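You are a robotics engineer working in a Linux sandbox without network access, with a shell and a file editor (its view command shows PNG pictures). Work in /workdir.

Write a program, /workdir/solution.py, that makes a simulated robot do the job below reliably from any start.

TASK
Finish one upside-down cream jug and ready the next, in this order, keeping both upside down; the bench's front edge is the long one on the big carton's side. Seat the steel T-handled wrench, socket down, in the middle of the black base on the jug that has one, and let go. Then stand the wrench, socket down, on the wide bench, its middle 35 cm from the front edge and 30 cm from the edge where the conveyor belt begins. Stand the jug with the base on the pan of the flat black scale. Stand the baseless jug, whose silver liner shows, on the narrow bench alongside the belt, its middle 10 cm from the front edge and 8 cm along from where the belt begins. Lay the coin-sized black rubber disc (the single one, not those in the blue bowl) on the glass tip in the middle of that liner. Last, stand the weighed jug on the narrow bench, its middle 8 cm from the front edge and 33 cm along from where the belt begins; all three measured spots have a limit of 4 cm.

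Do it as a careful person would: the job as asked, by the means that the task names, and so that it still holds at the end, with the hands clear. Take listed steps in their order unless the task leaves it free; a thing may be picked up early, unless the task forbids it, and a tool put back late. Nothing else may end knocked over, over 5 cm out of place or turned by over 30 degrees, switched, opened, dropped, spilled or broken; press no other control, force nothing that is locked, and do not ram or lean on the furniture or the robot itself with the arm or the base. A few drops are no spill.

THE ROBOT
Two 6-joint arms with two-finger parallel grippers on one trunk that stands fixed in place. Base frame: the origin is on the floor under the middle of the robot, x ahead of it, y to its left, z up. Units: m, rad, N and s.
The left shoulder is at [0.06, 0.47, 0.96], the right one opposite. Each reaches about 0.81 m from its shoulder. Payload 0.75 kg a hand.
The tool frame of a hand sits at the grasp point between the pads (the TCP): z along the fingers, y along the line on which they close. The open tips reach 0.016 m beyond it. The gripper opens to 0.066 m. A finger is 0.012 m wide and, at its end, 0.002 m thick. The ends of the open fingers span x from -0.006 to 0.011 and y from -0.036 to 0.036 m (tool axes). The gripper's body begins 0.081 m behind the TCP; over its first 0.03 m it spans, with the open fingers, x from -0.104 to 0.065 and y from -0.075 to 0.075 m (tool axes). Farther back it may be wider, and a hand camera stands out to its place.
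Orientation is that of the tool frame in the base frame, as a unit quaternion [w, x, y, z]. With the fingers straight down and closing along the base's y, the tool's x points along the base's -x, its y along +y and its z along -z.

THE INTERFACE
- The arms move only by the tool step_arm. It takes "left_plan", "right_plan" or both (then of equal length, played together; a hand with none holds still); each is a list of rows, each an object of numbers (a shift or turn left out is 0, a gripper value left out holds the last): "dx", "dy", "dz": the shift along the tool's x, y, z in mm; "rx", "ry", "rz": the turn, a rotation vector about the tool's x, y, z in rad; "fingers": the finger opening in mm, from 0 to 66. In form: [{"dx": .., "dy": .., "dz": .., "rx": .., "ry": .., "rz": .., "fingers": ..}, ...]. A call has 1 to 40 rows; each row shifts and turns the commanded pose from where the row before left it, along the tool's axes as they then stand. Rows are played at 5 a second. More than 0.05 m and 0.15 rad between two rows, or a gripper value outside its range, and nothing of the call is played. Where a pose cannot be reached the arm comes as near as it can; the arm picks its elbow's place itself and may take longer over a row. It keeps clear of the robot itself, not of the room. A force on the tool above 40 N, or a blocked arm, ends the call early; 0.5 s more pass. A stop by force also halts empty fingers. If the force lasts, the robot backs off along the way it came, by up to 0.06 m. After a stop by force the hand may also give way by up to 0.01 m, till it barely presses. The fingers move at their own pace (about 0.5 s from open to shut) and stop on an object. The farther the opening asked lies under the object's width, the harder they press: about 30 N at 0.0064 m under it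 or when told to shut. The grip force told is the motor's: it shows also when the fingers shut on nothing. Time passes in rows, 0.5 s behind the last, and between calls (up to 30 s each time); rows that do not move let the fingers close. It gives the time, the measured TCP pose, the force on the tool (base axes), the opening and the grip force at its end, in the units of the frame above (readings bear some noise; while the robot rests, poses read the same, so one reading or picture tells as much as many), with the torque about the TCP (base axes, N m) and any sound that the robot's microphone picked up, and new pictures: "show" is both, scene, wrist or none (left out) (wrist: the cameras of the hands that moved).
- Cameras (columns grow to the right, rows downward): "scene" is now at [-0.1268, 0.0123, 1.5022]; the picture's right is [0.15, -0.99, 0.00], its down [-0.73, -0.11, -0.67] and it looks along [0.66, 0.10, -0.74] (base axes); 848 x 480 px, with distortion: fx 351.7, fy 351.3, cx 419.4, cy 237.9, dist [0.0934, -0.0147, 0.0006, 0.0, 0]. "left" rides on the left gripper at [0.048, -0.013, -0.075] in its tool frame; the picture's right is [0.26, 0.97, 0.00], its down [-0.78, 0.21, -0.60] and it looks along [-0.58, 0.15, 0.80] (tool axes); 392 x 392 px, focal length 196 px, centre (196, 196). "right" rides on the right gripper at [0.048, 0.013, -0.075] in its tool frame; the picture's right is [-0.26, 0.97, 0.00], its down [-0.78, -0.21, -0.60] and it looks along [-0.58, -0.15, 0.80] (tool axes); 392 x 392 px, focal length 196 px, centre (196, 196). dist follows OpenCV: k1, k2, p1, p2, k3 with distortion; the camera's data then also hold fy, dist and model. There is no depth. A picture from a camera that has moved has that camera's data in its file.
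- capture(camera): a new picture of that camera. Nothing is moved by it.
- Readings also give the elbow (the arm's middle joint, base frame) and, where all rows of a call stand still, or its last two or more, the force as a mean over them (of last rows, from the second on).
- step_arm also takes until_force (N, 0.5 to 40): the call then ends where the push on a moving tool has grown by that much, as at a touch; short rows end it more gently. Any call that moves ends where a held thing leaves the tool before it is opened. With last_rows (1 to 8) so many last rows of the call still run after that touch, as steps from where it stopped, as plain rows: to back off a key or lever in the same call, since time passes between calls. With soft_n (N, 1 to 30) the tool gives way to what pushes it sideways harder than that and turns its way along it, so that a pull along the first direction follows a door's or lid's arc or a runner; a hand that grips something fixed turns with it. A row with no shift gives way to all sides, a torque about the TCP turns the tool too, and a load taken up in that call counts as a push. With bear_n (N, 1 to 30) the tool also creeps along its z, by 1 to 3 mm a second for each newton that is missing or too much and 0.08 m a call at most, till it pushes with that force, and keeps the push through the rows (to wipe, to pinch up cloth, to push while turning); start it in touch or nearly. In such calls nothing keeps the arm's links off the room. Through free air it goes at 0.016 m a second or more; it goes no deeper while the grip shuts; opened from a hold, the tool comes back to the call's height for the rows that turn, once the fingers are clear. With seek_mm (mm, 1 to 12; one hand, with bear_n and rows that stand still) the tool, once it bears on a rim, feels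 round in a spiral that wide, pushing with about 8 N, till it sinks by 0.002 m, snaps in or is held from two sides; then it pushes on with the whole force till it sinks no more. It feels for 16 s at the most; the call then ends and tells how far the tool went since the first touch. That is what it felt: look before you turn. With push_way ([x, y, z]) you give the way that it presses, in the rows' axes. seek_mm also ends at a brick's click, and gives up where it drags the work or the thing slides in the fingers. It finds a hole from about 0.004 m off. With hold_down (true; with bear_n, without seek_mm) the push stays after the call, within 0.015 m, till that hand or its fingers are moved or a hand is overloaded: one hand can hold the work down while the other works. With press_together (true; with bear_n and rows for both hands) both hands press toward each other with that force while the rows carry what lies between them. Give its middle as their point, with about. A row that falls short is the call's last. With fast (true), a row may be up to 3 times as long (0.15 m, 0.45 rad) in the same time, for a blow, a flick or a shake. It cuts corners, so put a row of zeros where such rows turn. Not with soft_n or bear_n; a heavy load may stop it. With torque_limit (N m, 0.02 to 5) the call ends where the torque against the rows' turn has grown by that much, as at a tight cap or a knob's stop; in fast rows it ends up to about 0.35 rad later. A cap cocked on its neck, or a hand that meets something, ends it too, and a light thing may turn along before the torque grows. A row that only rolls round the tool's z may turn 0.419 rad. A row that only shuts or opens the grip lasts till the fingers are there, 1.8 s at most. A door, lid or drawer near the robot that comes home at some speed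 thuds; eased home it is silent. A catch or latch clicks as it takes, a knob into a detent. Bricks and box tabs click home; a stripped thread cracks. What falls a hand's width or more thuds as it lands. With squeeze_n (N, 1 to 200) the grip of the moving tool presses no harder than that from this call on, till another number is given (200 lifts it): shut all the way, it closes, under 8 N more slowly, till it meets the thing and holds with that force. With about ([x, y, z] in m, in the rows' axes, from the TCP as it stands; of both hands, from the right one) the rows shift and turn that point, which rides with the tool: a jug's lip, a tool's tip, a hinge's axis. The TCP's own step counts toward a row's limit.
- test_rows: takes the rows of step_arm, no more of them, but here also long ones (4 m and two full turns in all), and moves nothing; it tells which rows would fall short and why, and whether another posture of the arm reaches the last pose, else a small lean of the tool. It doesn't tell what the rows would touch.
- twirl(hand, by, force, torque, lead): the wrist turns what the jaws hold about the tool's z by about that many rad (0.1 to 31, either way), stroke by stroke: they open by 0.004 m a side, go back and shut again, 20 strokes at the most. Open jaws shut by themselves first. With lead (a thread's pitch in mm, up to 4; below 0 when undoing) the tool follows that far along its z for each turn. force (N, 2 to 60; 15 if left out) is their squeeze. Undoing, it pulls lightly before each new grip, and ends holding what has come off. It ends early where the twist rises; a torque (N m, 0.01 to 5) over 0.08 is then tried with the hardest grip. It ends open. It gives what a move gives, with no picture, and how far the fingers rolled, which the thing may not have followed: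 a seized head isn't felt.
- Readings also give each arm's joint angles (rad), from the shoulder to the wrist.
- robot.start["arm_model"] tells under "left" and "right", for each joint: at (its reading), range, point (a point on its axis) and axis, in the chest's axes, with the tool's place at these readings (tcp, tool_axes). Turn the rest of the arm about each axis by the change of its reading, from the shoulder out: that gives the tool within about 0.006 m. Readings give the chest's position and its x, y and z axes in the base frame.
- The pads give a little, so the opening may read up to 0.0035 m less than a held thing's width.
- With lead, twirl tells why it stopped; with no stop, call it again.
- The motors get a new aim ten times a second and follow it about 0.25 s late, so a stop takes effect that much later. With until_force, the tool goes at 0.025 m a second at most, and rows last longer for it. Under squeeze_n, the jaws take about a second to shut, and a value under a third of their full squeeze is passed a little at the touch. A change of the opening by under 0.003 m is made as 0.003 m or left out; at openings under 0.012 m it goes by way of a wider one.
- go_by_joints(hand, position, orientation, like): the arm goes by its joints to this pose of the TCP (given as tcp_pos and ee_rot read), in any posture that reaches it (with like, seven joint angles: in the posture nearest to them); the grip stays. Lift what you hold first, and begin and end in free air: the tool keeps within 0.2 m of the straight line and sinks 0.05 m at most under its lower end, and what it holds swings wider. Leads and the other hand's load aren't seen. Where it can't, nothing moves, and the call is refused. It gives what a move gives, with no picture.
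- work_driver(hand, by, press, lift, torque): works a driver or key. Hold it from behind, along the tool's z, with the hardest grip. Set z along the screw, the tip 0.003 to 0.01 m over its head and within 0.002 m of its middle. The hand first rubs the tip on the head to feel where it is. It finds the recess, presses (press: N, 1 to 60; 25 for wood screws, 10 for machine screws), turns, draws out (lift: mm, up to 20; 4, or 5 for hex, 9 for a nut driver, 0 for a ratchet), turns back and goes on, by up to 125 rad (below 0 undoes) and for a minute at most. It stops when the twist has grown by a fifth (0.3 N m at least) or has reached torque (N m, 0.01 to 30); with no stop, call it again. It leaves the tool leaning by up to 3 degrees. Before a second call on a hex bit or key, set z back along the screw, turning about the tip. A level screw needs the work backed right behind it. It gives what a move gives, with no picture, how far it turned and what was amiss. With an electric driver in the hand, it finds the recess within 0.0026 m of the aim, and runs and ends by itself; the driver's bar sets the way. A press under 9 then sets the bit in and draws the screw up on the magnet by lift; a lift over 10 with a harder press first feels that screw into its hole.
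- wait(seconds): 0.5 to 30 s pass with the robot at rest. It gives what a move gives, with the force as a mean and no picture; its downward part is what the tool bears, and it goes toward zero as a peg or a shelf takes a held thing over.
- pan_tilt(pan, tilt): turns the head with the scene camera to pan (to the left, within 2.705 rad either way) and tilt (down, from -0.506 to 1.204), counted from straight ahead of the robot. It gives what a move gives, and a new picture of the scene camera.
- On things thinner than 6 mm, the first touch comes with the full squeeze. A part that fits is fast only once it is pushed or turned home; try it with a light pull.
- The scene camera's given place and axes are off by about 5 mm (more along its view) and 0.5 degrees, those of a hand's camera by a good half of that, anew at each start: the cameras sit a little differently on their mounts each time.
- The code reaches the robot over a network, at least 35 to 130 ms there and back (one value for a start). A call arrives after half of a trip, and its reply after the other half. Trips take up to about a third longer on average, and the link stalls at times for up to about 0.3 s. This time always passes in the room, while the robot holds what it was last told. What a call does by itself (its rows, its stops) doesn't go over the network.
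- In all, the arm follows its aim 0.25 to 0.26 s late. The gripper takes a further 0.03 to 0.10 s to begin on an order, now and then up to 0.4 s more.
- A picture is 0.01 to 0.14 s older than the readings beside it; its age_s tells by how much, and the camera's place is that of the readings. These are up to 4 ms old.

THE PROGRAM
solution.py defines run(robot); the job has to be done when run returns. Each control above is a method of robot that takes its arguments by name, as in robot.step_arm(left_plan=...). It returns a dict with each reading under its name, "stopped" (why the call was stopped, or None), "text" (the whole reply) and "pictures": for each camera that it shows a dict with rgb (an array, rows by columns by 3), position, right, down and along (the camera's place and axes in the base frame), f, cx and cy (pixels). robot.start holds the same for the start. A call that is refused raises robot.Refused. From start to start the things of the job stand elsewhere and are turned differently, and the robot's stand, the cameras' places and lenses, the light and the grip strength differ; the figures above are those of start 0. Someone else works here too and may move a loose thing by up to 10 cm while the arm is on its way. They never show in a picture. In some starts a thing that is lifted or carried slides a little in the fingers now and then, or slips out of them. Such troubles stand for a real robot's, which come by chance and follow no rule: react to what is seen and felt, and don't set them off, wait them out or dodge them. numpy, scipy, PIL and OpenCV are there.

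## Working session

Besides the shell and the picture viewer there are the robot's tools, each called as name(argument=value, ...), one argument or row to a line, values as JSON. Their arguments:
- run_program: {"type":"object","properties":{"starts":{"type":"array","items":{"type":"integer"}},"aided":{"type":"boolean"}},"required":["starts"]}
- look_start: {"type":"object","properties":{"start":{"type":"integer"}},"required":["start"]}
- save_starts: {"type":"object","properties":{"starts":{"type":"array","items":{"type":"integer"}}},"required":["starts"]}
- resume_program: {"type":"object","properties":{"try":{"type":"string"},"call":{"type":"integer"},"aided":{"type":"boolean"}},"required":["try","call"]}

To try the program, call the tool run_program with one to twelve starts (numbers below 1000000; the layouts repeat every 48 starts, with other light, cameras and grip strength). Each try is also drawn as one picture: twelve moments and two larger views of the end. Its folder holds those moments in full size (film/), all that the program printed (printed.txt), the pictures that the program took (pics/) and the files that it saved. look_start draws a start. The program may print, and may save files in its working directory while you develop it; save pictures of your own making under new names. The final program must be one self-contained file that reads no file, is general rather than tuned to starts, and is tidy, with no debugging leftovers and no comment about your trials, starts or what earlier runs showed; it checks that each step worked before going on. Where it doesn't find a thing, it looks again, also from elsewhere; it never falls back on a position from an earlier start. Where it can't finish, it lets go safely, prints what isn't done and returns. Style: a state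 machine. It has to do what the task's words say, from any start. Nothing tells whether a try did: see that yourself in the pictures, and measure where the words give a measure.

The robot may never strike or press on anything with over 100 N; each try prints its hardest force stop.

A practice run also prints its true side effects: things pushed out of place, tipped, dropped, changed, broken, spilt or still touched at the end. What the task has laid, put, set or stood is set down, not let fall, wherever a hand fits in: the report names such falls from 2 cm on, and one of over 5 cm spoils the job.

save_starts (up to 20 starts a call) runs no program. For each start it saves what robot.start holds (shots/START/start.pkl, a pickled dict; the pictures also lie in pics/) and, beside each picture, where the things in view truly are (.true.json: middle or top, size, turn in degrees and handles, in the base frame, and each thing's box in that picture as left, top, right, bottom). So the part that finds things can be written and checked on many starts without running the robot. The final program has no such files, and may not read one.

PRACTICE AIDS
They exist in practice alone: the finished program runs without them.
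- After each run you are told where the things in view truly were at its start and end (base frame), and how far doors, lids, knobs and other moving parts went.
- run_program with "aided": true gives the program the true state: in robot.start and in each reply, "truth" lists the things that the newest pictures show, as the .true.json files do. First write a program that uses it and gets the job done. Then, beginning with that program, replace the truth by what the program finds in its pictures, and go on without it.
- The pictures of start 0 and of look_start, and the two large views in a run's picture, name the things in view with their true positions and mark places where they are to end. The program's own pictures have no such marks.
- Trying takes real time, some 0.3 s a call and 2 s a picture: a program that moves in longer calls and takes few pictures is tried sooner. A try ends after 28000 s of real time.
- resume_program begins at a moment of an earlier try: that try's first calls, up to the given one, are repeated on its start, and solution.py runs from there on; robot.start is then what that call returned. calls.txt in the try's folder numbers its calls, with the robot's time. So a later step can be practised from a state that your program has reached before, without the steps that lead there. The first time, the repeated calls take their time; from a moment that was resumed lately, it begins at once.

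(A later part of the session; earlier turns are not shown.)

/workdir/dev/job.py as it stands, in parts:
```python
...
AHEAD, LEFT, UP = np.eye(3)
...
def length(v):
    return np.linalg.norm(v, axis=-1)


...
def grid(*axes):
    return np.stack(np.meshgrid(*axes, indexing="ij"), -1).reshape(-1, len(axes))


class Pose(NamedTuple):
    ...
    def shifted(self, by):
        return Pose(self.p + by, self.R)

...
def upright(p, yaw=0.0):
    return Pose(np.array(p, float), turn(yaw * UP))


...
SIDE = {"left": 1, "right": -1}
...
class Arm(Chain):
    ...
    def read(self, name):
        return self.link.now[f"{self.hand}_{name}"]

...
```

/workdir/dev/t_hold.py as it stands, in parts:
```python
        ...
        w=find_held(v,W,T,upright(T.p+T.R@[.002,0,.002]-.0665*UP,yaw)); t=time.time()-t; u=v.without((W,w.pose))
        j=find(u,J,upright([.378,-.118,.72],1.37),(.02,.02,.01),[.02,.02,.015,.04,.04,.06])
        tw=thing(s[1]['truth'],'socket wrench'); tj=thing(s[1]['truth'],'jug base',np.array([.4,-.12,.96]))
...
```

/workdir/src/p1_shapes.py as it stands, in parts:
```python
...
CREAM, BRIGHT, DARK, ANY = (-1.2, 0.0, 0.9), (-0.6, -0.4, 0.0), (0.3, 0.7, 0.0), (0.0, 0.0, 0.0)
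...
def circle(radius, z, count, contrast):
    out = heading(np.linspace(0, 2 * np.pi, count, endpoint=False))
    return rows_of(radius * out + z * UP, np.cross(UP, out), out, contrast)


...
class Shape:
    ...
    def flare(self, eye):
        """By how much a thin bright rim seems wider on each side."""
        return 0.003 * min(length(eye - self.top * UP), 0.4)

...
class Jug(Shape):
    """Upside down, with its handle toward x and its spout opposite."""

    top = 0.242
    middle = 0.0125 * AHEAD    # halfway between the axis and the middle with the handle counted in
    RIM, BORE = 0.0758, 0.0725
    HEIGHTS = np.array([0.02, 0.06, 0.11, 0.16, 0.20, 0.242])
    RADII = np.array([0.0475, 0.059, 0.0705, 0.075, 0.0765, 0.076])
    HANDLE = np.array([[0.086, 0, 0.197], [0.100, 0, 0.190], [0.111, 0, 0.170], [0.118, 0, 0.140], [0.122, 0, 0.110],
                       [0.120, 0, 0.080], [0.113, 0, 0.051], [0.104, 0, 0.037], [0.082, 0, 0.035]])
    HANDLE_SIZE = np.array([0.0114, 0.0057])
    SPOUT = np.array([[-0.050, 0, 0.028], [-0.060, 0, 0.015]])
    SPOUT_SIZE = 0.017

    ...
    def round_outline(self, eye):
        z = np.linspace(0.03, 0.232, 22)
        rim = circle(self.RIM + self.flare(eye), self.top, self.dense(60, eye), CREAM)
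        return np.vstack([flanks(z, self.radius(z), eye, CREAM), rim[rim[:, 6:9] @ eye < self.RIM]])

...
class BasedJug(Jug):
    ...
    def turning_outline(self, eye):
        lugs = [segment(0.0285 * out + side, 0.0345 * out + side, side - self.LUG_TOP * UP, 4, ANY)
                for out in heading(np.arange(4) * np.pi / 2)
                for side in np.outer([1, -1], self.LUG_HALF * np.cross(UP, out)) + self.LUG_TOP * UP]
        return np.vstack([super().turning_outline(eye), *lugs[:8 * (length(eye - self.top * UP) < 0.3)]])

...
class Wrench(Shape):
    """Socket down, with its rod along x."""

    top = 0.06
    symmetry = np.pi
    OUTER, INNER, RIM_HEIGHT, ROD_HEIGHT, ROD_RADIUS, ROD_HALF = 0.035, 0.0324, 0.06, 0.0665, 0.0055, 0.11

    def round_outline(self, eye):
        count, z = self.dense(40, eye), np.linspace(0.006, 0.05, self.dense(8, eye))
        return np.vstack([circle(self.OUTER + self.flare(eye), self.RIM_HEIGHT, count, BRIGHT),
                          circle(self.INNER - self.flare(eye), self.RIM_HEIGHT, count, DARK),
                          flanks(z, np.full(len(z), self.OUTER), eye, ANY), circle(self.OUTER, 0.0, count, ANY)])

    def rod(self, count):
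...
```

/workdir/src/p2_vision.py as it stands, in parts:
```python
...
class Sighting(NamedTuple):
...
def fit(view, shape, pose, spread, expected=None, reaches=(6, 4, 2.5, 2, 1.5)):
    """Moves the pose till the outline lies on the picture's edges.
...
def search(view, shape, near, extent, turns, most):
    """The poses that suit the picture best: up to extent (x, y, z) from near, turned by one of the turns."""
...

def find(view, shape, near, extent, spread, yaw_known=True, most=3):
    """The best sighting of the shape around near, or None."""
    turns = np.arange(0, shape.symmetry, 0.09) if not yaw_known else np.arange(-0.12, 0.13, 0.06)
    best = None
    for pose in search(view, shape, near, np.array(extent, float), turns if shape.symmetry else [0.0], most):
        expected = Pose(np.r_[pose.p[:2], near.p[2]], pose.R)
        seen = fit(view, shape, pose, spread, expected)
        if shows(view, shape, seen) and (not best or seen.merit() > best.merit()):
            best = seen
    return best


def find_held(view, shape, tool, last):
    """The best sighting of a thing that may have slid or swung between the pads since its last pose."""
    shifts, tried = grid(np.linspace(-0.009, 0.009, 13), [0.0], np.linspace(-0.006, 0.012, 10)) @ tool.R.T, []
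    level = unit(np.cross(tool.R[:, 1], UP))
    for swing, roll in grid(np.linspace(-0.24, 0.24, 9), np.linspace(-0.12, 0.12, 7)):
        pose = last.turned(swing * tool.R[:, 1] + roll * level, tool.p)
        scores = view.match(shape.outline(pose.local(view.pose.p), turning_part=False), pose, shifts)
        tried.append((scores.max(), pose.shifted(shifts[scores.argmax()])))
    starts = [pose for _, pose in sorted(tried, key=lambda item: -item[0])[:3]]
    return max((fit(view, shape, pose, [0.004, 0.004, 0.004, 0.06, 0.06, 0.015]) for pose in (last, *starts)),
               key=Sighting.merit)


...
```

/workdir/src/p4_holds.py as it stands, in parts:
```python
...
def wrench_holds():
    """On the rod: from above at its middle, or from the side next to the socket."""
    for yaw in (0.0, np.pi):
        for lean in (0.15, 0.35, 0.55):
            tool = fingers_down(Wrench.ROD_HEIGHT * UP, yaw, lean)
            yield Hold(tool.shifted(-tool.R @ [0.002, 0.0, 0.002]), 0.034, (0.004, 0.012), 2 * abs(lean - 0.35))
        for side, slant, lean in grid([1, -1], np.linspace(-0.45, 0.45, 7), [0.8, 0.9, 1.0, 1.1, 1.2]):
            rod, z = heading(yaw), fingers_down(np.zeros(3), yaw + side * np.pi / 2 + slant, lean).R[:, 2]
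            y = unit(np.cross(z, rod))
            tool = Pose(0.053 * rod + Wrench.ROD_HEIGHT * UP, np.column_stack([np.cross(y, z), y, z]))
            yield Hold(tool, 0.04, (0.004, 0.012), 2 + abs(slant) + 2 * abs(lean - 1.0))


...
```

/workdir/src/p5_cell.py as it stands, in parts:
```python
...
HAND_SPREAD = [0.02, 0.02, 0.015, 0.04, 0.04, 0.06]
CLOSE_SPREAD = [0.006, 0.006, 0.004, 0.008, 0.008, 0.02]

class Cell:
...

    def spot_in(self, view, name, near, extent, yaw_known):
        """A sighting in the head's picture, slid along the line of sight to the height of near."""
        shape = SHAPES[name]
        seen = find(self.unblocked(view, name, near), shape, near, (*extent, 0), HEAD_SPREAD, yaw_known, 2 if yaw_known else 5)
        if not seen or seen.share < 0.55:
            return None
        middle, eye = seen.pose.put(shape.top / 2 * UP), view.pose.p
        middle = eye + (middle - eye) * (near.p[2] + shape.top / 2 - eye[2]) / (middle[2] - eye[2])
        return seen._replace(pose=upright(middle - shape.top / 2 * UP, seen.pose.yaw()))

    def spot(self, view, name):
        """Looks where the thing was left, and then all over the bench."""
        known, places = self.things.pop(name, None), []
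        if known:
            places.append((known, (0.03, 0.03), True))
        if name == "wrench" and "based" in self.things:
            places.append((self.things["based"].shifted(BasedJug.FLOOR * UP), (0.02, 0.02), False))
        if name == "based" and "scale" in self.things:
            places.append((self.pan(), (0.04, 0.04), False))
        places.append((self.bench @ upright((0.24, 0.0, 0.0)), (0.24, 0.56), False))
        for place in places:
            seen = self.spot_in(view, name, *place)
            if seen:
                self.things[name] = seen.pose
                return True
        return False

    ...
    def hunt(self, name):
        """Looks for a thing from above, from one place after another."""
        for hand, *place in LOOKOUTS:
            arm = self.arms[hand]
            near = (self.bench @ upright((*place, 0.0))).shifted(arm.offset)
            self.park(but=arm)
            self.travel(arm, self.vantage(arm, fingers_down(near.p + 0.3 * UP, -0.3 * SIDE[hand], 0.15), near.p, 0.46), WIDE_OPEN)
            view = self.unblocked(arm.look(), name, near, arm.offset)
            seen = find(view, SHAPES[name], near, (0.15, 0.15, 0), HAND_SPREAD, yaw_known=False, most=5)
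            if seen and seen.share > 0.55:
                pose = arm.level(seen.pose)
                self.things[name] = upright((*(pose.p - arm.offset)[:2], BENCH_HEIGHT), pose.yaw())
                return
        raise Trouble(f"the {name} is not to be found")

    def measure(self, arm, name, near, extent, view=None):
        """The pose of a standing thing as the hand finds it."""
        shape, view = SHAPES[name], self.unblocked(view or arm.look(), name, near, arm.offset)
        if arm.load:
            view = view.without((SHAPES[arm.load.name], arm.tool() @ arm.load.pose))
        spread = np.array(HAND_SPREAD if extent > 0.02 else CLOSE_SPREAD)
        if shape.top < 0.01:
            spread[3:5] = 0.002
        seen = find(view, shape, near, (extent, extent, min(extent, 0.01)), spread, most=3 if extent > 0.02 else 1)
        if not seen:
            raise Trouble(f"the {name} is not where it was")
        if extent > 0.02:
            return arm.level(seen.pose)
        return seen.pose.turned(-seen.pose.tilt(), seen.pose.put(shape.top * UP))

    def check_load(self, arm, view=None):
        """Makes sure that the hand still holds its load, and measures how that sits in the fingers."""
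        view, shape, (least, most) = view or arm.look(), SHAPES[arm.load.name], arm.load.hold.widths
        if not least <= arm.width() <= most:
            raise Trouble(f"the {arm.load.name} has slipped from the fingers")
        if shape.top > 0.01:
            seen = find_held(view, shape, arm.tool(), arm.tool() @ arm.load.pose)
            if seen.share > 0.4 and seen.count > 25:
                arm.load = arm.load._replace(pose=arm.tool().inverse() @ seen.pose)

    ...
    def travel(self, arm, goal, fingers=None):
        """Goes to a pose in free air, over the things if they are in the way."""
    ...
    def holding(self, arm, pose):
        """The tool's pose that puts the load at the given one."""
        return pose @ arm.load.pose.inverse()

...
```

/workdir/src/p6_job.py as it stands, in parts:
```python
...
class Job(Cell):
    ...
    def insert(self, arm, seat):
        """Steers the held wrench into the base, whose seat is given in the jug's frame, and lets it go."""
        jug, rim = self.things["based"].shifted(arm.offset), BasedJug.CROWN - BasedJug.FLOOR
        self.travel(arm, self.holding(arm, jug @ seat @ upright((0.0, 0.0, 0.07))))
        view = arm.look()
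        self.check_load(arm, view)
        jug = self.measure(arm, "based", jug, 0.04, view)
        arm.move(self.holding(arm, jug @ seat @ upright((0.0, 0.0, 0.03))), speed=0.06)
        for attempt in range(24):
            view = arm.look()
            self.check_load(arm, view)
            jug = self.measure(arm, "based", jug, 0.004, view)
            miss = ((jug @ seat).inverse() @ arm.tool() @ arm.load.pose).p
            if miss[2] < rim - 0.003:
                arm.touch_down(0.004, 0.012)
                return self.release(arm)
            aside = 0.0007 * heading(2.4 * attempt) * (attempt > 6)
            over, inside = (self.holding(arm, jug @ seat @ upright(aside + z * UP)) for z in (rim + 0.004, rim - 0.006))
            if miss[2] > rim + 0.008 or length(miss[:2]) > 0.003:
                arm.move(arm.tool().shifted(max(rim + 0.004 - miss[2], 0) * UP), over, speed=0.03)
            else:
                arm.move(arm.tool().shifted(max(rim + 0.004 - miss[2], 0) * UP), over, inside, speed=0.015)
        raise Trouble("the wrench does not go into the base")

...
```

View /workdir/view/a.png

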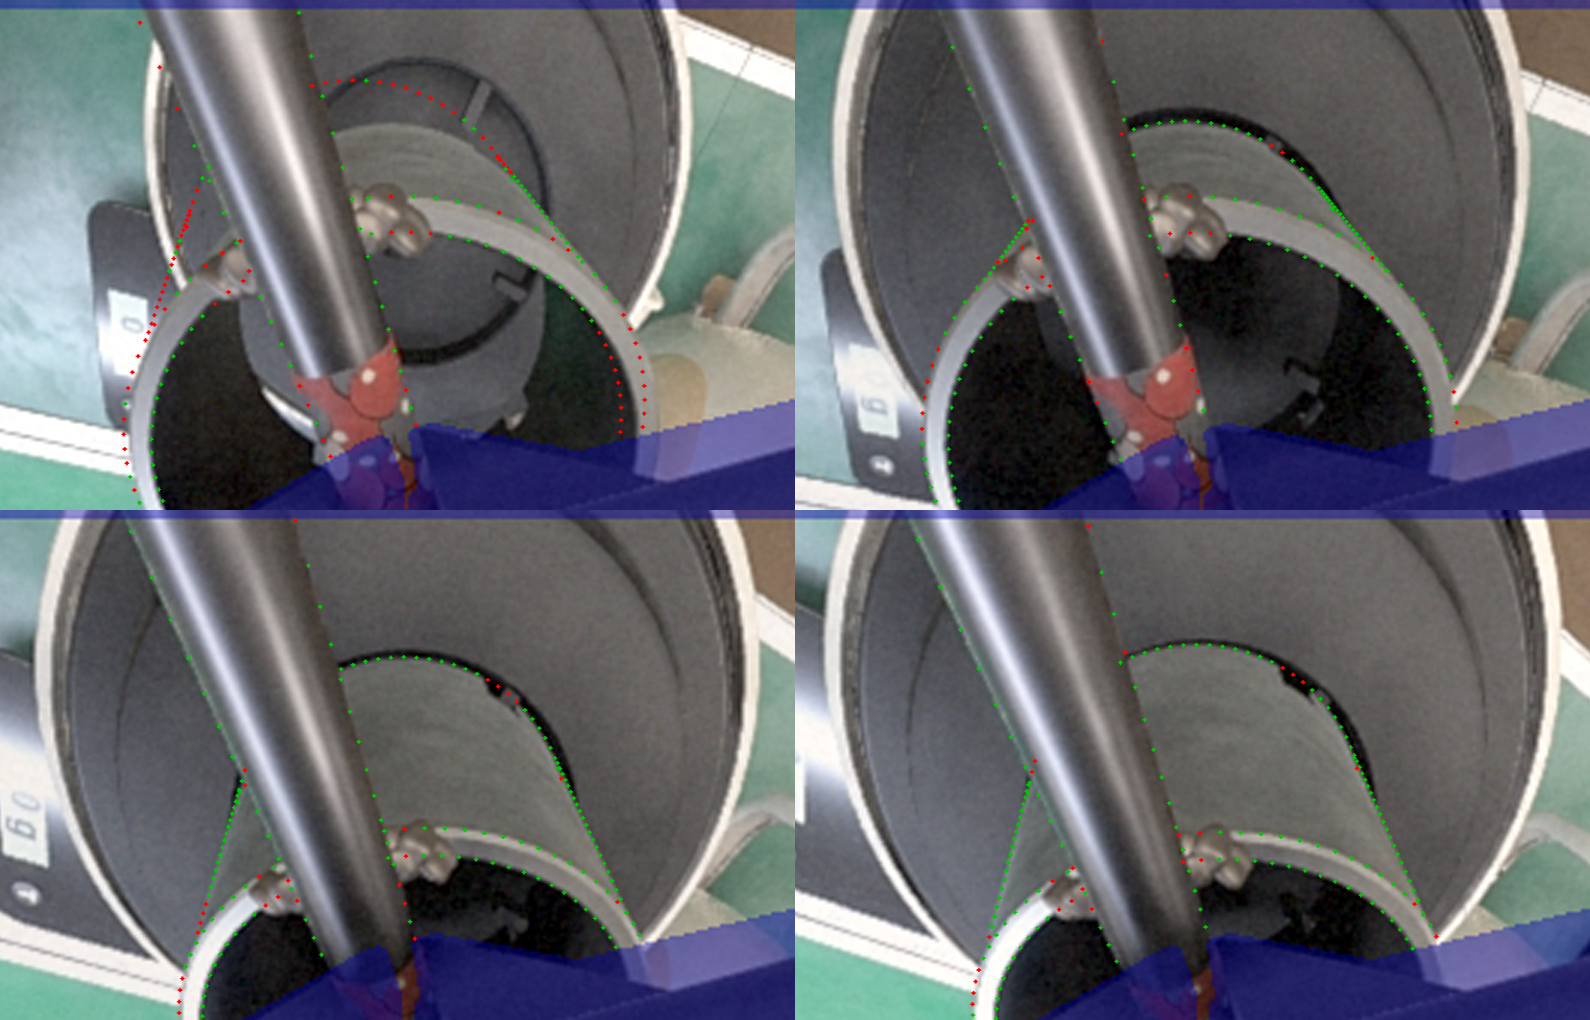

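```bash
cd /workdir && python3 - <<'E'
def rep(a,b):
    global s
    assert a in s,a
    s=s.replace(a,b)
s=open('src/p1_shapes.py').read()
rep("RIM, BORE = 0.0758, 0.0725","RIM, BORE = 0.0745, 0.0724")
rep("        rim = circle(self.RIM + self.flare(eye), self.top,","        wall = np.interp(length(eye[:2]), [0.07, 0.12], [0.0, 0.0013])    # from the side, the wall shows past the rim\n        rim = circle(self.RIM + wall + self.flare(eye), self.top,")
rep("side - self.LUG_TOP * UP, 4, ANY)","side - self.LUG_TOP * UP, 5, BRIGHT)")
rep("0.035, 0.0324, 0.06, 0.0665, 0.0055, 0.11","0.035, 0.0324, 0.059, 0.0663, 0.0054, 0.11"); rep("    top = 0.06\n","    top = 0.059\n")
open('src/p1_shapes.py','w').write(s)
s=open('src/p2_vision.py').read()
rep('''def find(view, shape, near, extent, spread, yaw_known=True, most=3):
    """The best sighting of the shape around near, or None."""
    turns = np.arange(0, shape.symmetry, 0.09) if not yaw_known else np.arange(-0.12, 0.13, 0.06)
    best = None
    for pose in search(view, shape, near, np.array(extent, float), turns if shape.symmetry else [0.0], most):''','''def find(view, shape, near, extent, spread, swing=0.12, most=3):
    """The best sighting of the shape up to extent from near and turned by up to swing, or None."""
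    swing, best = min(swing, shape.symmetry / 2), None
    turns = np.linspace(-swing, swing, 2 * int(swing / (0.04 if swing < 0.5 else 0.09)) + 1)
    for pose in search(view, shape, near, np.array(extent, float), turns, most):''')
rep('''    shifts, tried = grid(''','''    spread = [0.004, 0.004, 0.004, 0.06, 0.06, 0.015]
    unmoved = fit(view, shape, last, spread)
    if unmoved.share > 0.75:
        return unmoved
    shifts, tried = grid(''')
rep('''[:3]]
    return max((fit(view, shape, pose, [0.004, 0.004, 0.004, 0.06, 0.06, 0.015]) for pose in (last, *starts)),
               key=Sighting.merit)''','''[:10]]
    return max([unmoved] + [fit(view, shape, pose, spread) for pose in starts], key=Sighting.merit)''')
open('src/p2_vision.py','w').write(s)
s=open('src/p5_cell.py').read()
rep("def spot_in(self, view, name, near, extent, yaw_known)","def spot_in(self, view, name, near, extent, swing)")
rep("HEAD_SPREAD, yaw_known, 2 if yaw_known else 5)","HEAD_SPREAD, swing, 5 if extent[0] > 0.1 else 2)")
rep("(0.03, 0.03), True))","(0.03, 0.03), 0.2))"); rep("(0.02, 0.02), False))","(0.02, 0.02), np.pi))"); rep("(0.04, 0.04), False))","(0.04, 0.04), np.pi))"); rep("(0.24, 0.56), False))","(0.24, 0.56), np.pi))")
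rep("yaw_known=False, most=5","np.pi, 5")
rep("spread, most=3 if extent > 0.02 else 1)","spread, *((0.12, 3) if extent > 0.02 else (0.0, 1)))")
rep("if seen.share > 0.4 and seen.count > 25:","if seen.share > 0.6 and seen.count > 25:")
rep("CLOSE_SPREAD = [0.006, 0.006, 0.004, 0.008, 0.008, 0.02]","CLOSE_SPREAD = [0.006, 0.006, 0.004, 0.006, 0.006, 0.01]")
open('src/p5_cell.py','w').write(s)
s=open('src/p4_holds.py').read()
rep("for lean in (0.15, 0.35, 0.55):","for lean in (0.25, 0.35, 0.5):")
open('src/p4_holds.py','w').write(s)
s=open('src/p6_job.py').read()
rep('''        self.travel(arm, self.holding(arm, jug @ seat @ upright((0.0, 0.0, 0.07))))
''','''        beside = self.holding(arm, jug @ seat @ upright((0.0, 0.0, 0.045)))
        self.travel(arm, beside.shifted(beside.R @ [-0.012, 0.05 * SIDE[arm.hand], 0.0]))
''')
rep("(0.0, 0.0, 0.03))), speed=0.06)","(0.0, 0.0, 0.025))), speed=0.06)")
rep('''            if miss[2] < rim - 0.003:''','''            print('  miss', attempt, miss * 1000)
            if miss[2] < rim - 0.003:''')
open('src/p6_job.py','w').write(s)
s=open('dev/t_hold.py').read()
rep("upright([.378,-.118,.72],1.37),(.02,.02,.01),[.02,.02,.015,.04,.04,.06])","upright([.378,-.118,.72],1.37),(.02,.02,.01),[.02,.02,.015,.04,.04,.06],.16)")
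s=s[:s.index("A=slice")]
open('dev/t_hold.py','w').write(s)
E
./build.sh; cp dev/stub.py solution.py; python3 dev/t_hold.py | sed 's/  */ /g' | head -20
```

```text
27 W 0.52 99 0.7s J 0.93 66 [ 1.6 -1.4] rel [ 0.2 -5.6 63.7] -48.1 true [ 3. -3. 70.] (-48.0, 2)
29 W 0.75 131 0.6s J 0.94 81 [ 1. -2.3] rel [ 1.2 -3.1 35.4] -47.8 true [ 1. -3. 39.] (-47.0, 0)
31 W 0.80 139 0.7s J 0.87 83 [ 1.1 -2.2] rel [-0.1 -0.4 15.2] -38.5 true [-1. -1. 18.] (-48.0, 0)
62 W 0.77 150 0.6s J 0.90 45 [0.7 0. ] rel [ 2.8 -1.1 62.9] -53.3 true [ 6. -1. 67.] (-49.0, 2)
93 W 0.79 154 0.7s J 0.92 49 [ 1. -0.3] rel [ 4.4 -2.1 59.7] -39.0 true [ 7. -2. 63.] (-49.0, 2)
47 W 0.82 150 0.6s J 0.84 90 [ 0.1 -1.2] rel [ 3.1 -5.7 36.7] -47.3 true [ 4. -6. 40.] (-45.0, 3)
55 W 0.84 155 0.7s J 0.91 90 [ 0.2 -1.3] rel [-3. 3.2 35.4] -46.4 true [-3. 4. 39.] (-45.0, 3)
63 W 0.83 152 0.7s J 0.92 92 [ 0.5 -2. ] rel [-2.5 1.7 37.8] -46.3 true [-3. 2. 41.] (-45.0, 2)
71 W 0.82 151 0.7s J 0.91 95 [ 0.3 -1.2] rel [-0.2 -0.6 34.2] -47.0 true [ 0. 0. 37.] (-45.0, 2)
77 W 0.81 149 0.7s J 0.87 101 [ 1. -2.2] rel [ 0.8 1. 12.2] -36.5 true [-1. 0. 15.] (-45.0, 2)
81 W 0.79 145 0.7s J 0.87 103 [ 1.1 -2.2] rel [ 2.5 2.1 11.5] -45.8 true [ 1. 1. 13.] (-45.0, 3)
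86 W 0.78 143 0.7s J 0.86 99 [ 1. -2.3] rel [ 1.3 2.1 11.8] -33.6 true [ 0. 1. 14.] (-45.0, 2)
88 W 0.84 152 0.7s J 0.84 103 [ 1. -2.1] rel [2.2 1.5 5.5] -45.9 true [0. 1. 7.] (-45.0, 3)
90 W 0.81 148 0.7s J 0.80 99 [ 0.9 -2. ] rel [1.4 1.7 3.6] -35.8 true [0. 1. 5.] (-46.0, 3)
92 W 0.85 155 0.7s J 0.72 86 [ 0.5 -1.8] rel [ 1.7 1.7 -1.8] -44.7 true [0. 1. 0.] (-45.0, 1)
95 W 0.82 151 0.7s J 0.85 86 [ 0.6 -1.4] rel [-2.8 0.6 12. ] -35.3 true [-4. 0. 14.] (-45.0, 1)
103 W 0.83 151 0.6s J 0.84 95 [ 1.1 -2.2] rel [ 1. 1. 12.2] -37.4 true [ 0. 0. 14.] (-40.0, 1)
105 W 0.82 150 0.6s J 0.84 102 [ 1. -2.2] rel [2.1 1.3 7.4] -40.9 true [1. 0. 9.] (-40.0, 1)
107 W 0.83 151 0.7s J 0.84 104 [ 1. -2.3] rel [2.7 2.1 6.3] -41.1 true [1. 1. 8.] (-40.0, 1)
109 W 0.79 142 0.7s J 0.82 103 [ 1. -2.1] rel [2.6 2. 6.4] -41.0 true [1. 1. 8.] (-40.0, 1)
```

run_program(
  starts=[4],
  aided=true,
)

```text
start 4: the program ran to its end; ended at 262 s after 119 calls; force stops 0; side effects: none; picture: runs/015_start4/film.png
truly, at the start (base frame, m): socket wrench middle [0.388, -0.288, 0.756], turned -136.0 degrees; jug base middle [0.378, -0.122, 0.96], turned 78.0 degrees; based vacuum jug middle [0.383, -0.098, 0.841], turned 78.0 degrees; baseless vacuum jug middle [0.454, 0.11, 0.841], turned 180.0 degrees; rubber tip guard middle [0.38, -0.21, 0.724], turned -90.0 degrees; glass tip of the liner top [0.479, 0.11, 0.943], turned 60.0 degrees; jug base middle [0.459, -0.45, 0.896], turned -52.0 degrees; jug base middle [0.461, -0.45, 0.878], turned 80.0 degrees; jug base middle [0.461, -0.45, 0.86], turned -171.0 degrees; jug base middle [0.46, -0.45, 0.842], turned 35.0 degrees; jug lid middle [0.379, -0.119, 0.729], turned to 0.0 degrees (shut 0.0, open 70.0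); jug base middle [0.461, -0.45, 0.824], turned 156.0 degrees; jug base middle [0.46, -0.45, 0.806], turned 62.0 degrees; jug lid middle [0.476, 0.11, 0.729], turned to 0.0 degrees (shut 0.0, open 70.0)
truly, at the end (base frame, m): socket wrench middle [0.383, -0.123, 1.008], turned -100.0 degrees; jug base middle [0.386, -0.124, 0.96], turned 89.0 degrees; end bench top [0.73, 0.8, 0.72], turned -90.0 degrees; based vacuum jug middle [0.386, -0.099, 0.841], turned 89.0 degrees; baseless vacuum jug middle [0.454, 0.11, 0.841], turned 180.0 degrees; rubber tip guard middle [0.38, -0.21, 0.724], turned -90.0 degrees; glass tip of the liner top [0.479, 0.11, 0.943], turned 60.0 degrees; jug base middle [0.459, -0.45, 0.896], turned -52.0 degrees; jug base middle [0.461, -0.45, 0.878], turned 80.0 degrees; jug base middle [0.461, -0.45, 0.86], turned -171.0 degrees; jug base middle [0.46, -0.45, 0.842], turned 35.0 degrees; jug base middle [0.461, -0.45, 0.824], turned 156.0 degrees; jug base middle [0.376, -0.571, 0.77], turned 108.0 degrees; jug base middle [0.46, -0.45, 0.806], turned 62.0 degrees; jug base middle [0.46, -0.45, 0.788], turned -36.0 degrees; jug base middle [0.376, -0.572, 0.752], turned 62.0 degrees
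truly, parts that move: jug lid turns from 0 (shut) to 70 (open) degrees: 0 at the start, 0 to 0 on the way, 0 at the end; jug lid turns from 0 (shut) to 70 (open) degrees: 0 at the start, 0 to 0 on the way, 0 at the end; jug lid turns from 0 (shut) to 70 (open) degrees: 0 at the start, 0 to 0 on the way, 0 at the end; kitchen scale tare button slides from 0 (shut) to 2 (open) mm: -0 at the start, -0 to -0 on the way, -0 at the end
 the left arm has no free way.
Trouble while putting back: the left arm cannot reach [ 0.4 -0.1  1.1].
Trouble while standing the wrench on the wide bench: the left arm has no free way.
Trouble while standing the wrench on the wide bench: the wrench is not where it was.
Trouble while standing the wrench on the wide bench: the wrench is not where it was.
Trouble while standing the wrench on the wide bench: no hand can take the wrench where it has to go.
Not done: standing the wrench on the wide bench; standing the jug with the base on the scale; standing the baseless jug on the narrow bench; laying the disc on the glass tip; standing the weighed jug on the narrow bench.
calls 119 clock 261.8
```

```bash
cd /workdir; cat runs/015_start4/out.txt | head -150; wc -l src/*; cat build.sh
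```

```text
#0 prepare t=0.0 socket w [ 388. -288.  756.] y-136 t0 z0.72; based va [383. -98. 841.] y78 t0 z0.72; baseless [454. 110. 841.] y180 t0 z0.72; rubber t [ 380. -210.  724.] y-90 t0 z0.72
  #4 fit H Fingers 0.98/102 [ 3.  -5.1 -6.7] yaw 0.1 tilt [ 0.1 -0. ] d [ 0.  -0.1  0.3]
  #0-4 calibrate [ 45.   -7.9 -67.9] cpu 0.2
  #8 fit H Fingers 0.85/88 [6.  1.8 1.6] yaw -0.2 tilt [-0.1  0.1] d [-0.  -0.2 -0.4]
  #4-8 calibrate [ 44.3  11.3 -75.6] cpu 0.2
#8 seat_wrench t=16.8 socket w [ 388. -288.  756.] y-136 t0 z0.72; based va [383. -98. 841.] y78 t0 z0.72; baseless [454. 110. 841.] y180 t0 z0.72; rubber t [ 380. -210.  724.] y-90 t0 z0.72
  #11 find S Bench 0.75/126 [296.7  40.2 719.9] yaw 0.1 tilt [0. 0.] d [-33.3  40.2  -0.1]
  #11 find S BasedJug 0.76/181 [ 364.8 -126.5  730.4] yaw 77.6 tilt [-0.2 -0.1] d [-172.4 -166.5   10.4]
  #11 find S BaselessJug 0.68/109 [459.9 102.8 733.9] yaw 179.9 tilt [-0.  -0.1] d [-77.4  62.1  14. ]
  #11 find S Stack 0.83/67 [ 474.  -471.2  700.4] yaw 0.1 tilt [-0.1 -0. ] d [ -62.8 -511.7  -19.5]
  #11 find S Wrench 0.45/81 [ 352.3 -121.8  969.7] yaw 90.1 tilt [-0.  0.] d [-20.    6.3   5.7]
  #11 find S Wrench 0.80/132 [ 386.2 -296.8  718.5] yaw 45.4 tilt [0. 0.] d [-150.5 -337.7   -1.4]
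  #11-11 choose right z [0.17, 0.18, -0.97] p [ 386.3 -295.3  788.7] q [ 25.6  18.  126.6  12.7  22.4 -31.1] dyaw -13 q [49.3 11.3 81.8 -4.2 73.2 17.4] cpu 0.1
  #13 find H Wrench 0.74/158 [ 395.9 -286.   722.4] yaw 45.7 tilt [-1.  -1.7] d [ 9.  11.4  2.4]
  #15 find H Wrench 0.70/222 [ 388.5 -282.3  723.9] yaw 45.6 tilt [ 0.2 -0.1] d [-1.7 -0.1  1.4]
  #11-19 take w 8.3 off [ 4.9 13.9  2.5] skew [-1.9  0.4  0.5] held-nominal [-1.1 -0.2  0.4] cpu 0.4
  #21 held H Wrench 0.62/131 [ 383.1 -284.8  748.9] yaw 45.6 tilt [ 1.3 -0.6] d [-2.3 -2.1  2. ]
  #20-21 check_load w 8.3 socket w [ 384. -290.  781.] y-136 t0 z0.744 cpu 0.9
  #24 held H Wrench 0.77/160 [ 417.5 -149.7 1013.6] yaw 31.7 tilt [ 0.1 -0.9] d [-0.  -0.1  0.3]
  #24-24 check_load w 8.3 socket w [ 419. -157. 1045.] y-149 t2 z1.007 cpu 0.0
  #24 find H BasedJug 0.91/70 [ 379. -100.  727.] yaw 79.1 tilt [ 3.4 -0.6] d [-0.7 -0.2  4.1]
  #26 held H Wrench 0.77/160 [ 377.2 -122.2  991.4] yaw 33.9 tilt [-0.2  0.1] d [0.  0.1 0. ]
  #26-26 check_load w 8.3 socket w [ 380. -128. 1022.] y-147 t1 z0.985 cpu 0.0
  #26 find H BasedJug 0.92/90 [ 374.7 -120.   727.4] yaw 79.0 tilt [-0.3 -0.2] d [-1.5  2.4  2.1]
  miss 0 [ 0.7 -4.8 20. ]
  #28 held H Wrench 0.79/165 [ 373.  -117.9  984.1] yaw 33.8 tilt [-0.1 -0.1] d [ 0.1  0.1 -0.1]
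  #28-28 check_load w 8.3 socket w [ 376. -124. 1015.] y-147 t2 z0.976 cpu 0.0
  #28 find H BasedJug 0.87/77 [ 374.3 -119.1  727.6] yaw 79.0 tilt [-0.2 -0.1] d [-0.1  0.2  0.2]
  miss 1 [-0.4  1.  12.5]
  #30 held H Wrench 0.78/163 [ 373.6 -117.5  975.3] yaw 33.9 tilt [ 0.5 -0.4] d [ 0.  -0.1  0.1]
  #30-30 check_load w 8.3 socket w [ 376. -124. 1006.] y-147 t2 z0.967 cpu 0.0
  #30 find H BasedJug 0.90/86 [ 374.2 -118.9  727.3] yaw 79.0 tilt [-0.2 -0.1] d [ 0.1  0.4 -0.4]
  miss 2 [-0.   0.7  4. ]
  #30-34 touch_down True lag [  1.4   3.  -12.1] F [14.3, 17.3, 5.3] cpu 0.0
#37 stand_wrench t=76.0 socket w [ 377. -123. 1000.] y-147 t0 z0.964; based va [383. -98. 841.] y78 t0 z0.72; baseless [454. 110. 841.] y180 t0 z0.72; rubber t [ 380. -210.  724.] y-90 t0 z0.72
  #39 find S Bench 0.75/126 [296.7  40.4 719.9] yaw 0.1 tilt [-0.  0.] d [-0.   0.2 -0.1]
  #39 find S BasedJug 0.71/113 [ 368.1 -126.6  726. ] yaw 77.5 tilt [-0.1 -0.1] d [-4.7  1.8  6. ]
  #39 find S BaselessJug 0.69/110 [460.8 103.  733.4] yaw -180.0 tilt [ 0.  -0.1] d [-11.9  -2.1  13.4]
  #39 find S Stack 0.84/68 [ 473.8 -470.9  701. ] yaw 0.1 tilt [-0.1 -0. ] d [ 16.1 -12.5 -19. ]
  #39 find S Wrench 0.87/153 [ 383.9 -131.1  958.1] yaw 34.3 tilt [-0.  -0.1] d [14.8  0.  -9. ]
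  #39-39 choose left z [0.47, -0.7, -0.54] p [ 418.8  -99.  1033.4] q [ 58.4  31.6  66.7  -5.4  24.6 -83.6] dyaw 46 q [  6.3  44.1  98.9  -8.6 -20.5 -83.9] cpu 0.1
  #41 find H Wrench 0.54/107 [ 374.5 -126.   959.4] yaw 40.9 tilt [-2.4  2.4] d [ 2.   5.4 -7.8]
  #43 find H Wrench 0.53/153 [ 383.4 -122.4  965.1] yaw 40.6 tilt [-0.3 -0.2] d [ 1.9 -3.   5.7]
  #39-47 take w 7.9 off [ 6.2  9.8 -7.6] skew [0.7 1.7 2.8] held-nominal [-0.1  0.5 -0. ] cpu 0.3
  #49 held H Wrench 0.67/116 [ 382.1 -116.   988.3] yaw 43.9 tilt [6.5 2.9] d [ 1.  -1.4 -0.2]
  #48-49 check_load w 7.9 socket w [ 379. -122. 1022.] y-144 t4 z0.982 cpu 0.6
Trouble while standing the wrench on the wide bench: the left arm has no free way.
#50 let_go t=106.4 
  #52 held H Wrench 0.67/114 [ 383.3 -120.9 1003. ] yaw 37.6 tilt [-0.   1.6] d [ 1.2 -0.5 -0.8]
  #51-52 check_load w 7.9 socket w [ 377. -123. 1036.] y-148 t3 z0.998 cpu 0.6
  #54 held H Wrench 0.68/115 [ 385.6 -123.8  986.3] yaw 40.8 tilt [2.6 2.6] d [ 2.8 -5.1 -2.3]
  #53-54 check_load w 7.9 socket w [ 378. -124. 1023.] y-145 t4 z0.982 cpu 0.6
  #55-57 touch_down True lag [  4.9  -0.8 -26.3] F [6.7, -15.0, -6.9] cpu 0.0
#62 stand_wrench t=125.0 socket w [ 379. -122. 1000.] y-151 t0 z0.964; based va [384. -98. 841.] y77 t0 z0.72; baseless [454. 110. 841.] y180 t0 z0.72; rubber t [ 380. -210.  724.] y-90 t0 z0.72
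  #64 find S Bench 0.75/126 [296.7  40.5 719.9] yaw 0.1 tilt [-0.  0.] d [-0.1  0.3 -0.1]
  #64 find S BasedJug 0.70/129 [ 366.7 -126.6  728.8] yaw 76.0 tilt [-0.1 -0.2] d [-6.4  1.4  8.9]
  #64 find S BaselessJug 0.67/107 [460.4 102.9 733.8] yaw 180.0 tilt [ 0.  -0.1] d [-12.7  -2.2  13.9]
  #64 find S Stack 0.81/66 [ 473.3 -470.4  701.4] yaw 0.1 tilt [-0.1 -0. ] d [ 15.5 -12.  -18.5]
  #64 find S Wrench 0.75/132 [ 379.4 -128.9  964.4] yaw 34.5 tilt [-0.1 -0. ] d [  3.6   3.5 -20.3]
  #64-64 choose left z [0.48, -0.69, -0.54] p [ 403.1  -93.7 1051. ] q [ 59.1  27.9  69.8  -3.2  24.2 -82.4] dyaw 46 q [  5.6  44.4  99.1 -13.9 -22.  -76.4] cpu 0.1
  #66 find H Wrench 0.58/101 [ 380. -120.  961.] yaw 39.3 tilt [-2.4  1.9] d [ 16.3  -3.7 -16.2]
  #68 find H Wrench 0.46/132 [ 387.3 -112.4  967.2] yaw 39.1 tilt [0.5 0.2] d [1.9 0.1 6.6]
  #64-75 take w 10.4 off [ 26.2  10.8 -24.1] skew [1.7 3.3 5.3] held-nominal [-3.2 -2.5 -1. ] cpu 0.3
  #77 held H Wrench 0.74/103 [ 391.2 -114.8  972.9] yaw 50.2 tilt [13.3  4.2] d [  9.6 -15.  -14. ]
  #76-77 check_load w 10.4 socket w [ 387. -129. 1007.] y-133 t12 z0.954 cpu 0.6
Trouble while standing the wrench on the wide bench: the left arm has no free way.
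#78 let_go t=162.3 
  #80 held H Wrench 0.62/68 [ 394.7 -113.6  999.1] yaw 50.4 tilt [10.1  3.6] d [ 11.3 -11.6  -8. ]
  #79-80 check_load w 10.4 socket w [ 383. -125. 1032.] y-132 t10 z0.983 cpu 0.5
Trouble while putting back: the left arm cannot reach [ 0.4 -0.1  1.1].
#82 stand_wrench t=169.4 socket w [ 387. -117. 1009.] y-127 t7 z0.96; based va [386. -96. 841.] y89 t0 z0.72; baseless [454. 110. 841.] y180 t0 z0.72; rubber t [ 380. -210.  724.] y-90 t0 z0.72
  #84 find S Bench 0.75/126 [296.7  40.7 719.9] yaw 0.1 tilt [-0.  0.] d [-0.   0.5 -0.1]
  #84 find S BasedJug 0.77/118 [ 376.2 -126.4  726.4] yaw 89.2 tilt [-0.1 -0.2] d [2.3 2.  6.5]
  #84 find S BaselessJug 0.69/111 [459.8 102.4 734.1] yaw 180.0 tilt [-0.  -0.1] d [-13.2  -2.6  14.2]
  #84 find S Stack 0.86/70 [ 474.1 -471.3  700.8] yaw 0.1 tilt [-0.1 -0. ] d [ 16.3 -13.  -19.1]
  #84 find S Wrench 0.71/128 [ 378.6 -123.3  980.4] yaw 46.1 tilt [0.1 0. ] d [19.2  0.4 -4.3]
  #84-84 choose left z [0.61, -0.58, -0.54] p [ 411.   -84.1 1051. ] q [ 61.1  27.5  71.2 -27.8  25.5 -50.3] dyaw 34 q [  5.   44.7  99.4 -17.7 -24.  -70.7] cpu 0.1
  #86 find H Wrench 0.47/93 [ 396.6 -117.   957.1] yaw 46.2 tilt [4.3 1. ] d [ -2.8 -10.   -3.7]
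  #88 find H Wrench 0.48/133 [ 386.8 -133.5  969.9] yaw 47.0 tilt [-0.2  0.5] d [-12.2  -4.6   4.4]
  #84-92 take w 5.4 off [ 25.2  -6.4 -19.2] skew [-2.1  1.9  3.4] held-nominal [0.5 0.4 0.3] cpu 0.3
  #94 held H Wrench 0.76/74 [ 385.5 -118.1  995.2] yaw 55.0 tilt [9.9 3. ] d [ 4.4  5.3 -0.2]
  #93-94 check_load w 5.4 socket w [ 383. -125. 1032.] y-127 t11 z0.978 cpu 0.5
Trouble while standing the wrench on the wide bench: the left arm has no free way.
#95 let_go t=201.9 
  #97 held H Wrench 0.71/75 [ 386.8 -131.1 1008.8] yaw 47.0 tilt [-0.2  0.4] d [0.3 1.9 1.3]
  #96-97 check_load w 5.4 socket w [ 379. -133. 1042.] y-136 t2 z1.002 cpu 0.6
  #99 held H Wrench 0.71/77 [ 388.6 -132.6  989.1] yaw 47.5 tilt [0.6 0.3] d [ 0.5 -0.7 -0.1]
  #98-99 check_load w 5.4 socket w [ 380. -135. 1022.] y-136 t3 z0.981 cpu 0.6
  #100-104 touch_down True lag [1.5 0.1 1.7] F [1.2, -2.6, 3.0] cpu 0.0
#109 stand_wrench t=221.7 socket w [ 383. -123. 1008.] y-100 t16 z0.951; based va [386. -99. 841.] y89 t0 z0.72; baseless [454. 110. 841.] y180 t0 z0.72; rubber t [ 380. -210.  724.] y-90 t0 z0.72
  #111 find S Bench 0.78/131 [296.7  40.8 719.9] yaw 0.1 tilt [-0.  0.] d [-0.   0.5 -0.1]
  #111 find S BasedJug 0.77/129 [ 373.8 -129.1  729.1] yaw 89.3 tilt [-0.2 -0.1] d [-7.4 -0.9  9.1]
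  #111 find S BaselessJug 0.68/108 [460.  102.4 734.1] yaw 180.0 tilt [-0.  -0.1] d [-12.8  -2.2  14.1]
  #111 find S Stack 0.85/69 [ 474.1 -471.3  700.9] yaw 0.1 tilt [-0.1 -0. ] d [ 16.1 -12.6 -19.1]
  #111 find S Wrench 0.60/108 [ 375.4 -125.6  977.8] yaw 65.2 tilt [-0.  0.] d [ 11.4   2.3 -18.1]
  #111-111 choose left z [0.7, -0.46, -0.54] p [ 379.6  -73.  1062.2] q [ 67.3  26.   69.4 -40.6  41.1 -28.6] dyaw 23 q [  5.2  43.   99.8 -20.2 -19.1 -65.9] cpu 0.1
  #113 find H Wrench NONE near [ 382.5 -127.5  976.6] 
Trouble while standing the wrench on the wide bench: the wrench is not where it was.
#113 let_go t=238.0 
#113 stand_wrench t=238.0 socket w [ 383. -123. 1008.] y-100 t16 z0.951; based va [386. -99. 841.] y89 t0 z0.72; baseless [454. 110. 841.] y180 t0 z0.72; rubber t [ 380. -210.  724.] y-90 t0 z0.72
  #115 find S Bench 0.74/125 [296.7  40.4 719.9] yaw 0.1 tilt [-0.  0.] d [-0.   0.2 -0.1]
  #115 find S BasedJug 0.76/130 [ 373.8 -128.7  729.3] yaw 89.4 tilt [-0.1 -0.2] d [-7.3  2.5  9.4]
  #115 find S BaselessJug 0.68/108 [460.2 102.8 733.7] yaw 180.0 tilt [-0.  -0.1] d [-12.7  -1.8  13.8]
  #115 find S Stack 0.83/67 [ 473.9 -470.9  701. ] yaw 0.1 tilt [-0.1 -0. ] d [ 15.8 -12.1 -18.9]
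  #115 find S Wrench 0.57/102 [ 372.8 -124.6  981.2] yaw 66.1 tilt [0.  0.1] d [ 15.6  -3.6 -14.7]
  #115-115 choose left z [0.71, -0.45, -0.54] p [ 379.6  -72.5 1062.2] q [ 67.6  26.2  69.  -41.4  42.  -27.5] dyaw 23 q [  5.5  42.9 100.2 -16.9 -19.1 -68.3] cpu 0.1
  #117 find H Wrench NONE near [ 383.3 -127.4  976.6] 
Trouble while standing the wrench on the wide bench: the wrench is not where it was.
#117 let_go t=253.8 
#117 stand_wrench t=253.8 socket w [ 383. -123. 1008.] y-100 t16 z0.951; based va [386. -99. 841.] y89 t0 z0.72; baseless [454. 110. 841.] y180 t0 z0.72; rubber t [ 380. -210.  724.] y-90 t0 z0.72
  #119 find S Bench 0.76/128 [296.7  40.7 719.9] yaw 0.1 tilt [-0.  0.] d [-0.   0.5 -0.1]
  #119 find S BasedJug 0.76/130 [ 373.8 -129.2  729.2] yaw 89.1 tilt [-0.2 -0.1] d [-7.4  1.8  9.3]
  #119 find S BaselessJug 0.67/107 [459.4 102.3 734.5] yaw 179.9 tilt [-0.  -0.1] d [-13.4  -2.6  14.6]
  #119 find S Stack 0.83/67 [ 474.  -471.2  700.9] yaw 0.1 tilt [-0.1 -0. ] d [ 16.  -12.7 -19. ]
  #119 find S Wrench 0.53/94 [ 366.3 -123.   989.4] yaw 68.0 tilt [0.  0.1] d [ 8.3 -2.1 -6.4]
  #119 find S Wrench 0.54/97 [ 384.2 -127.8  968.1] yaw 72.2 tilt [-0.  -0.1] d [3.7 2.9 4.1]
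  #119 find S Wrench 0.71/39 [ 445.8 -519.8  717.1] yaw 77.4 tilt [-0.  0.] d [ -90.9 -560.6   -2.9]
  #119-119 choose None cpu 0.1
Trouble while standing the wrench on the wide bench: no hand can take the wrench where it has to go.
#119 let_go t=261.8 
#119 let_go t=261.8 
Not done: standing the wrench on the wide bench; standing the jug with the base on the scale; standing the baseless jug on the narrow bench; laying the disc on the glass tip; standing the weighed jug on the narrow bench.
calls 119 clock 261.8
   91 src/p0_head.py
  324 src/p1_shapes.py
  212 src/p2_vision.py
  254 src/p3_arm.py
   61 src/p4_holds.py
  287 src/p5_cell.py
  201 src/p6_job.py
 1430 total
#!/bin/bash
cd /workdir && cat src/p*.py > dev/job.py
```

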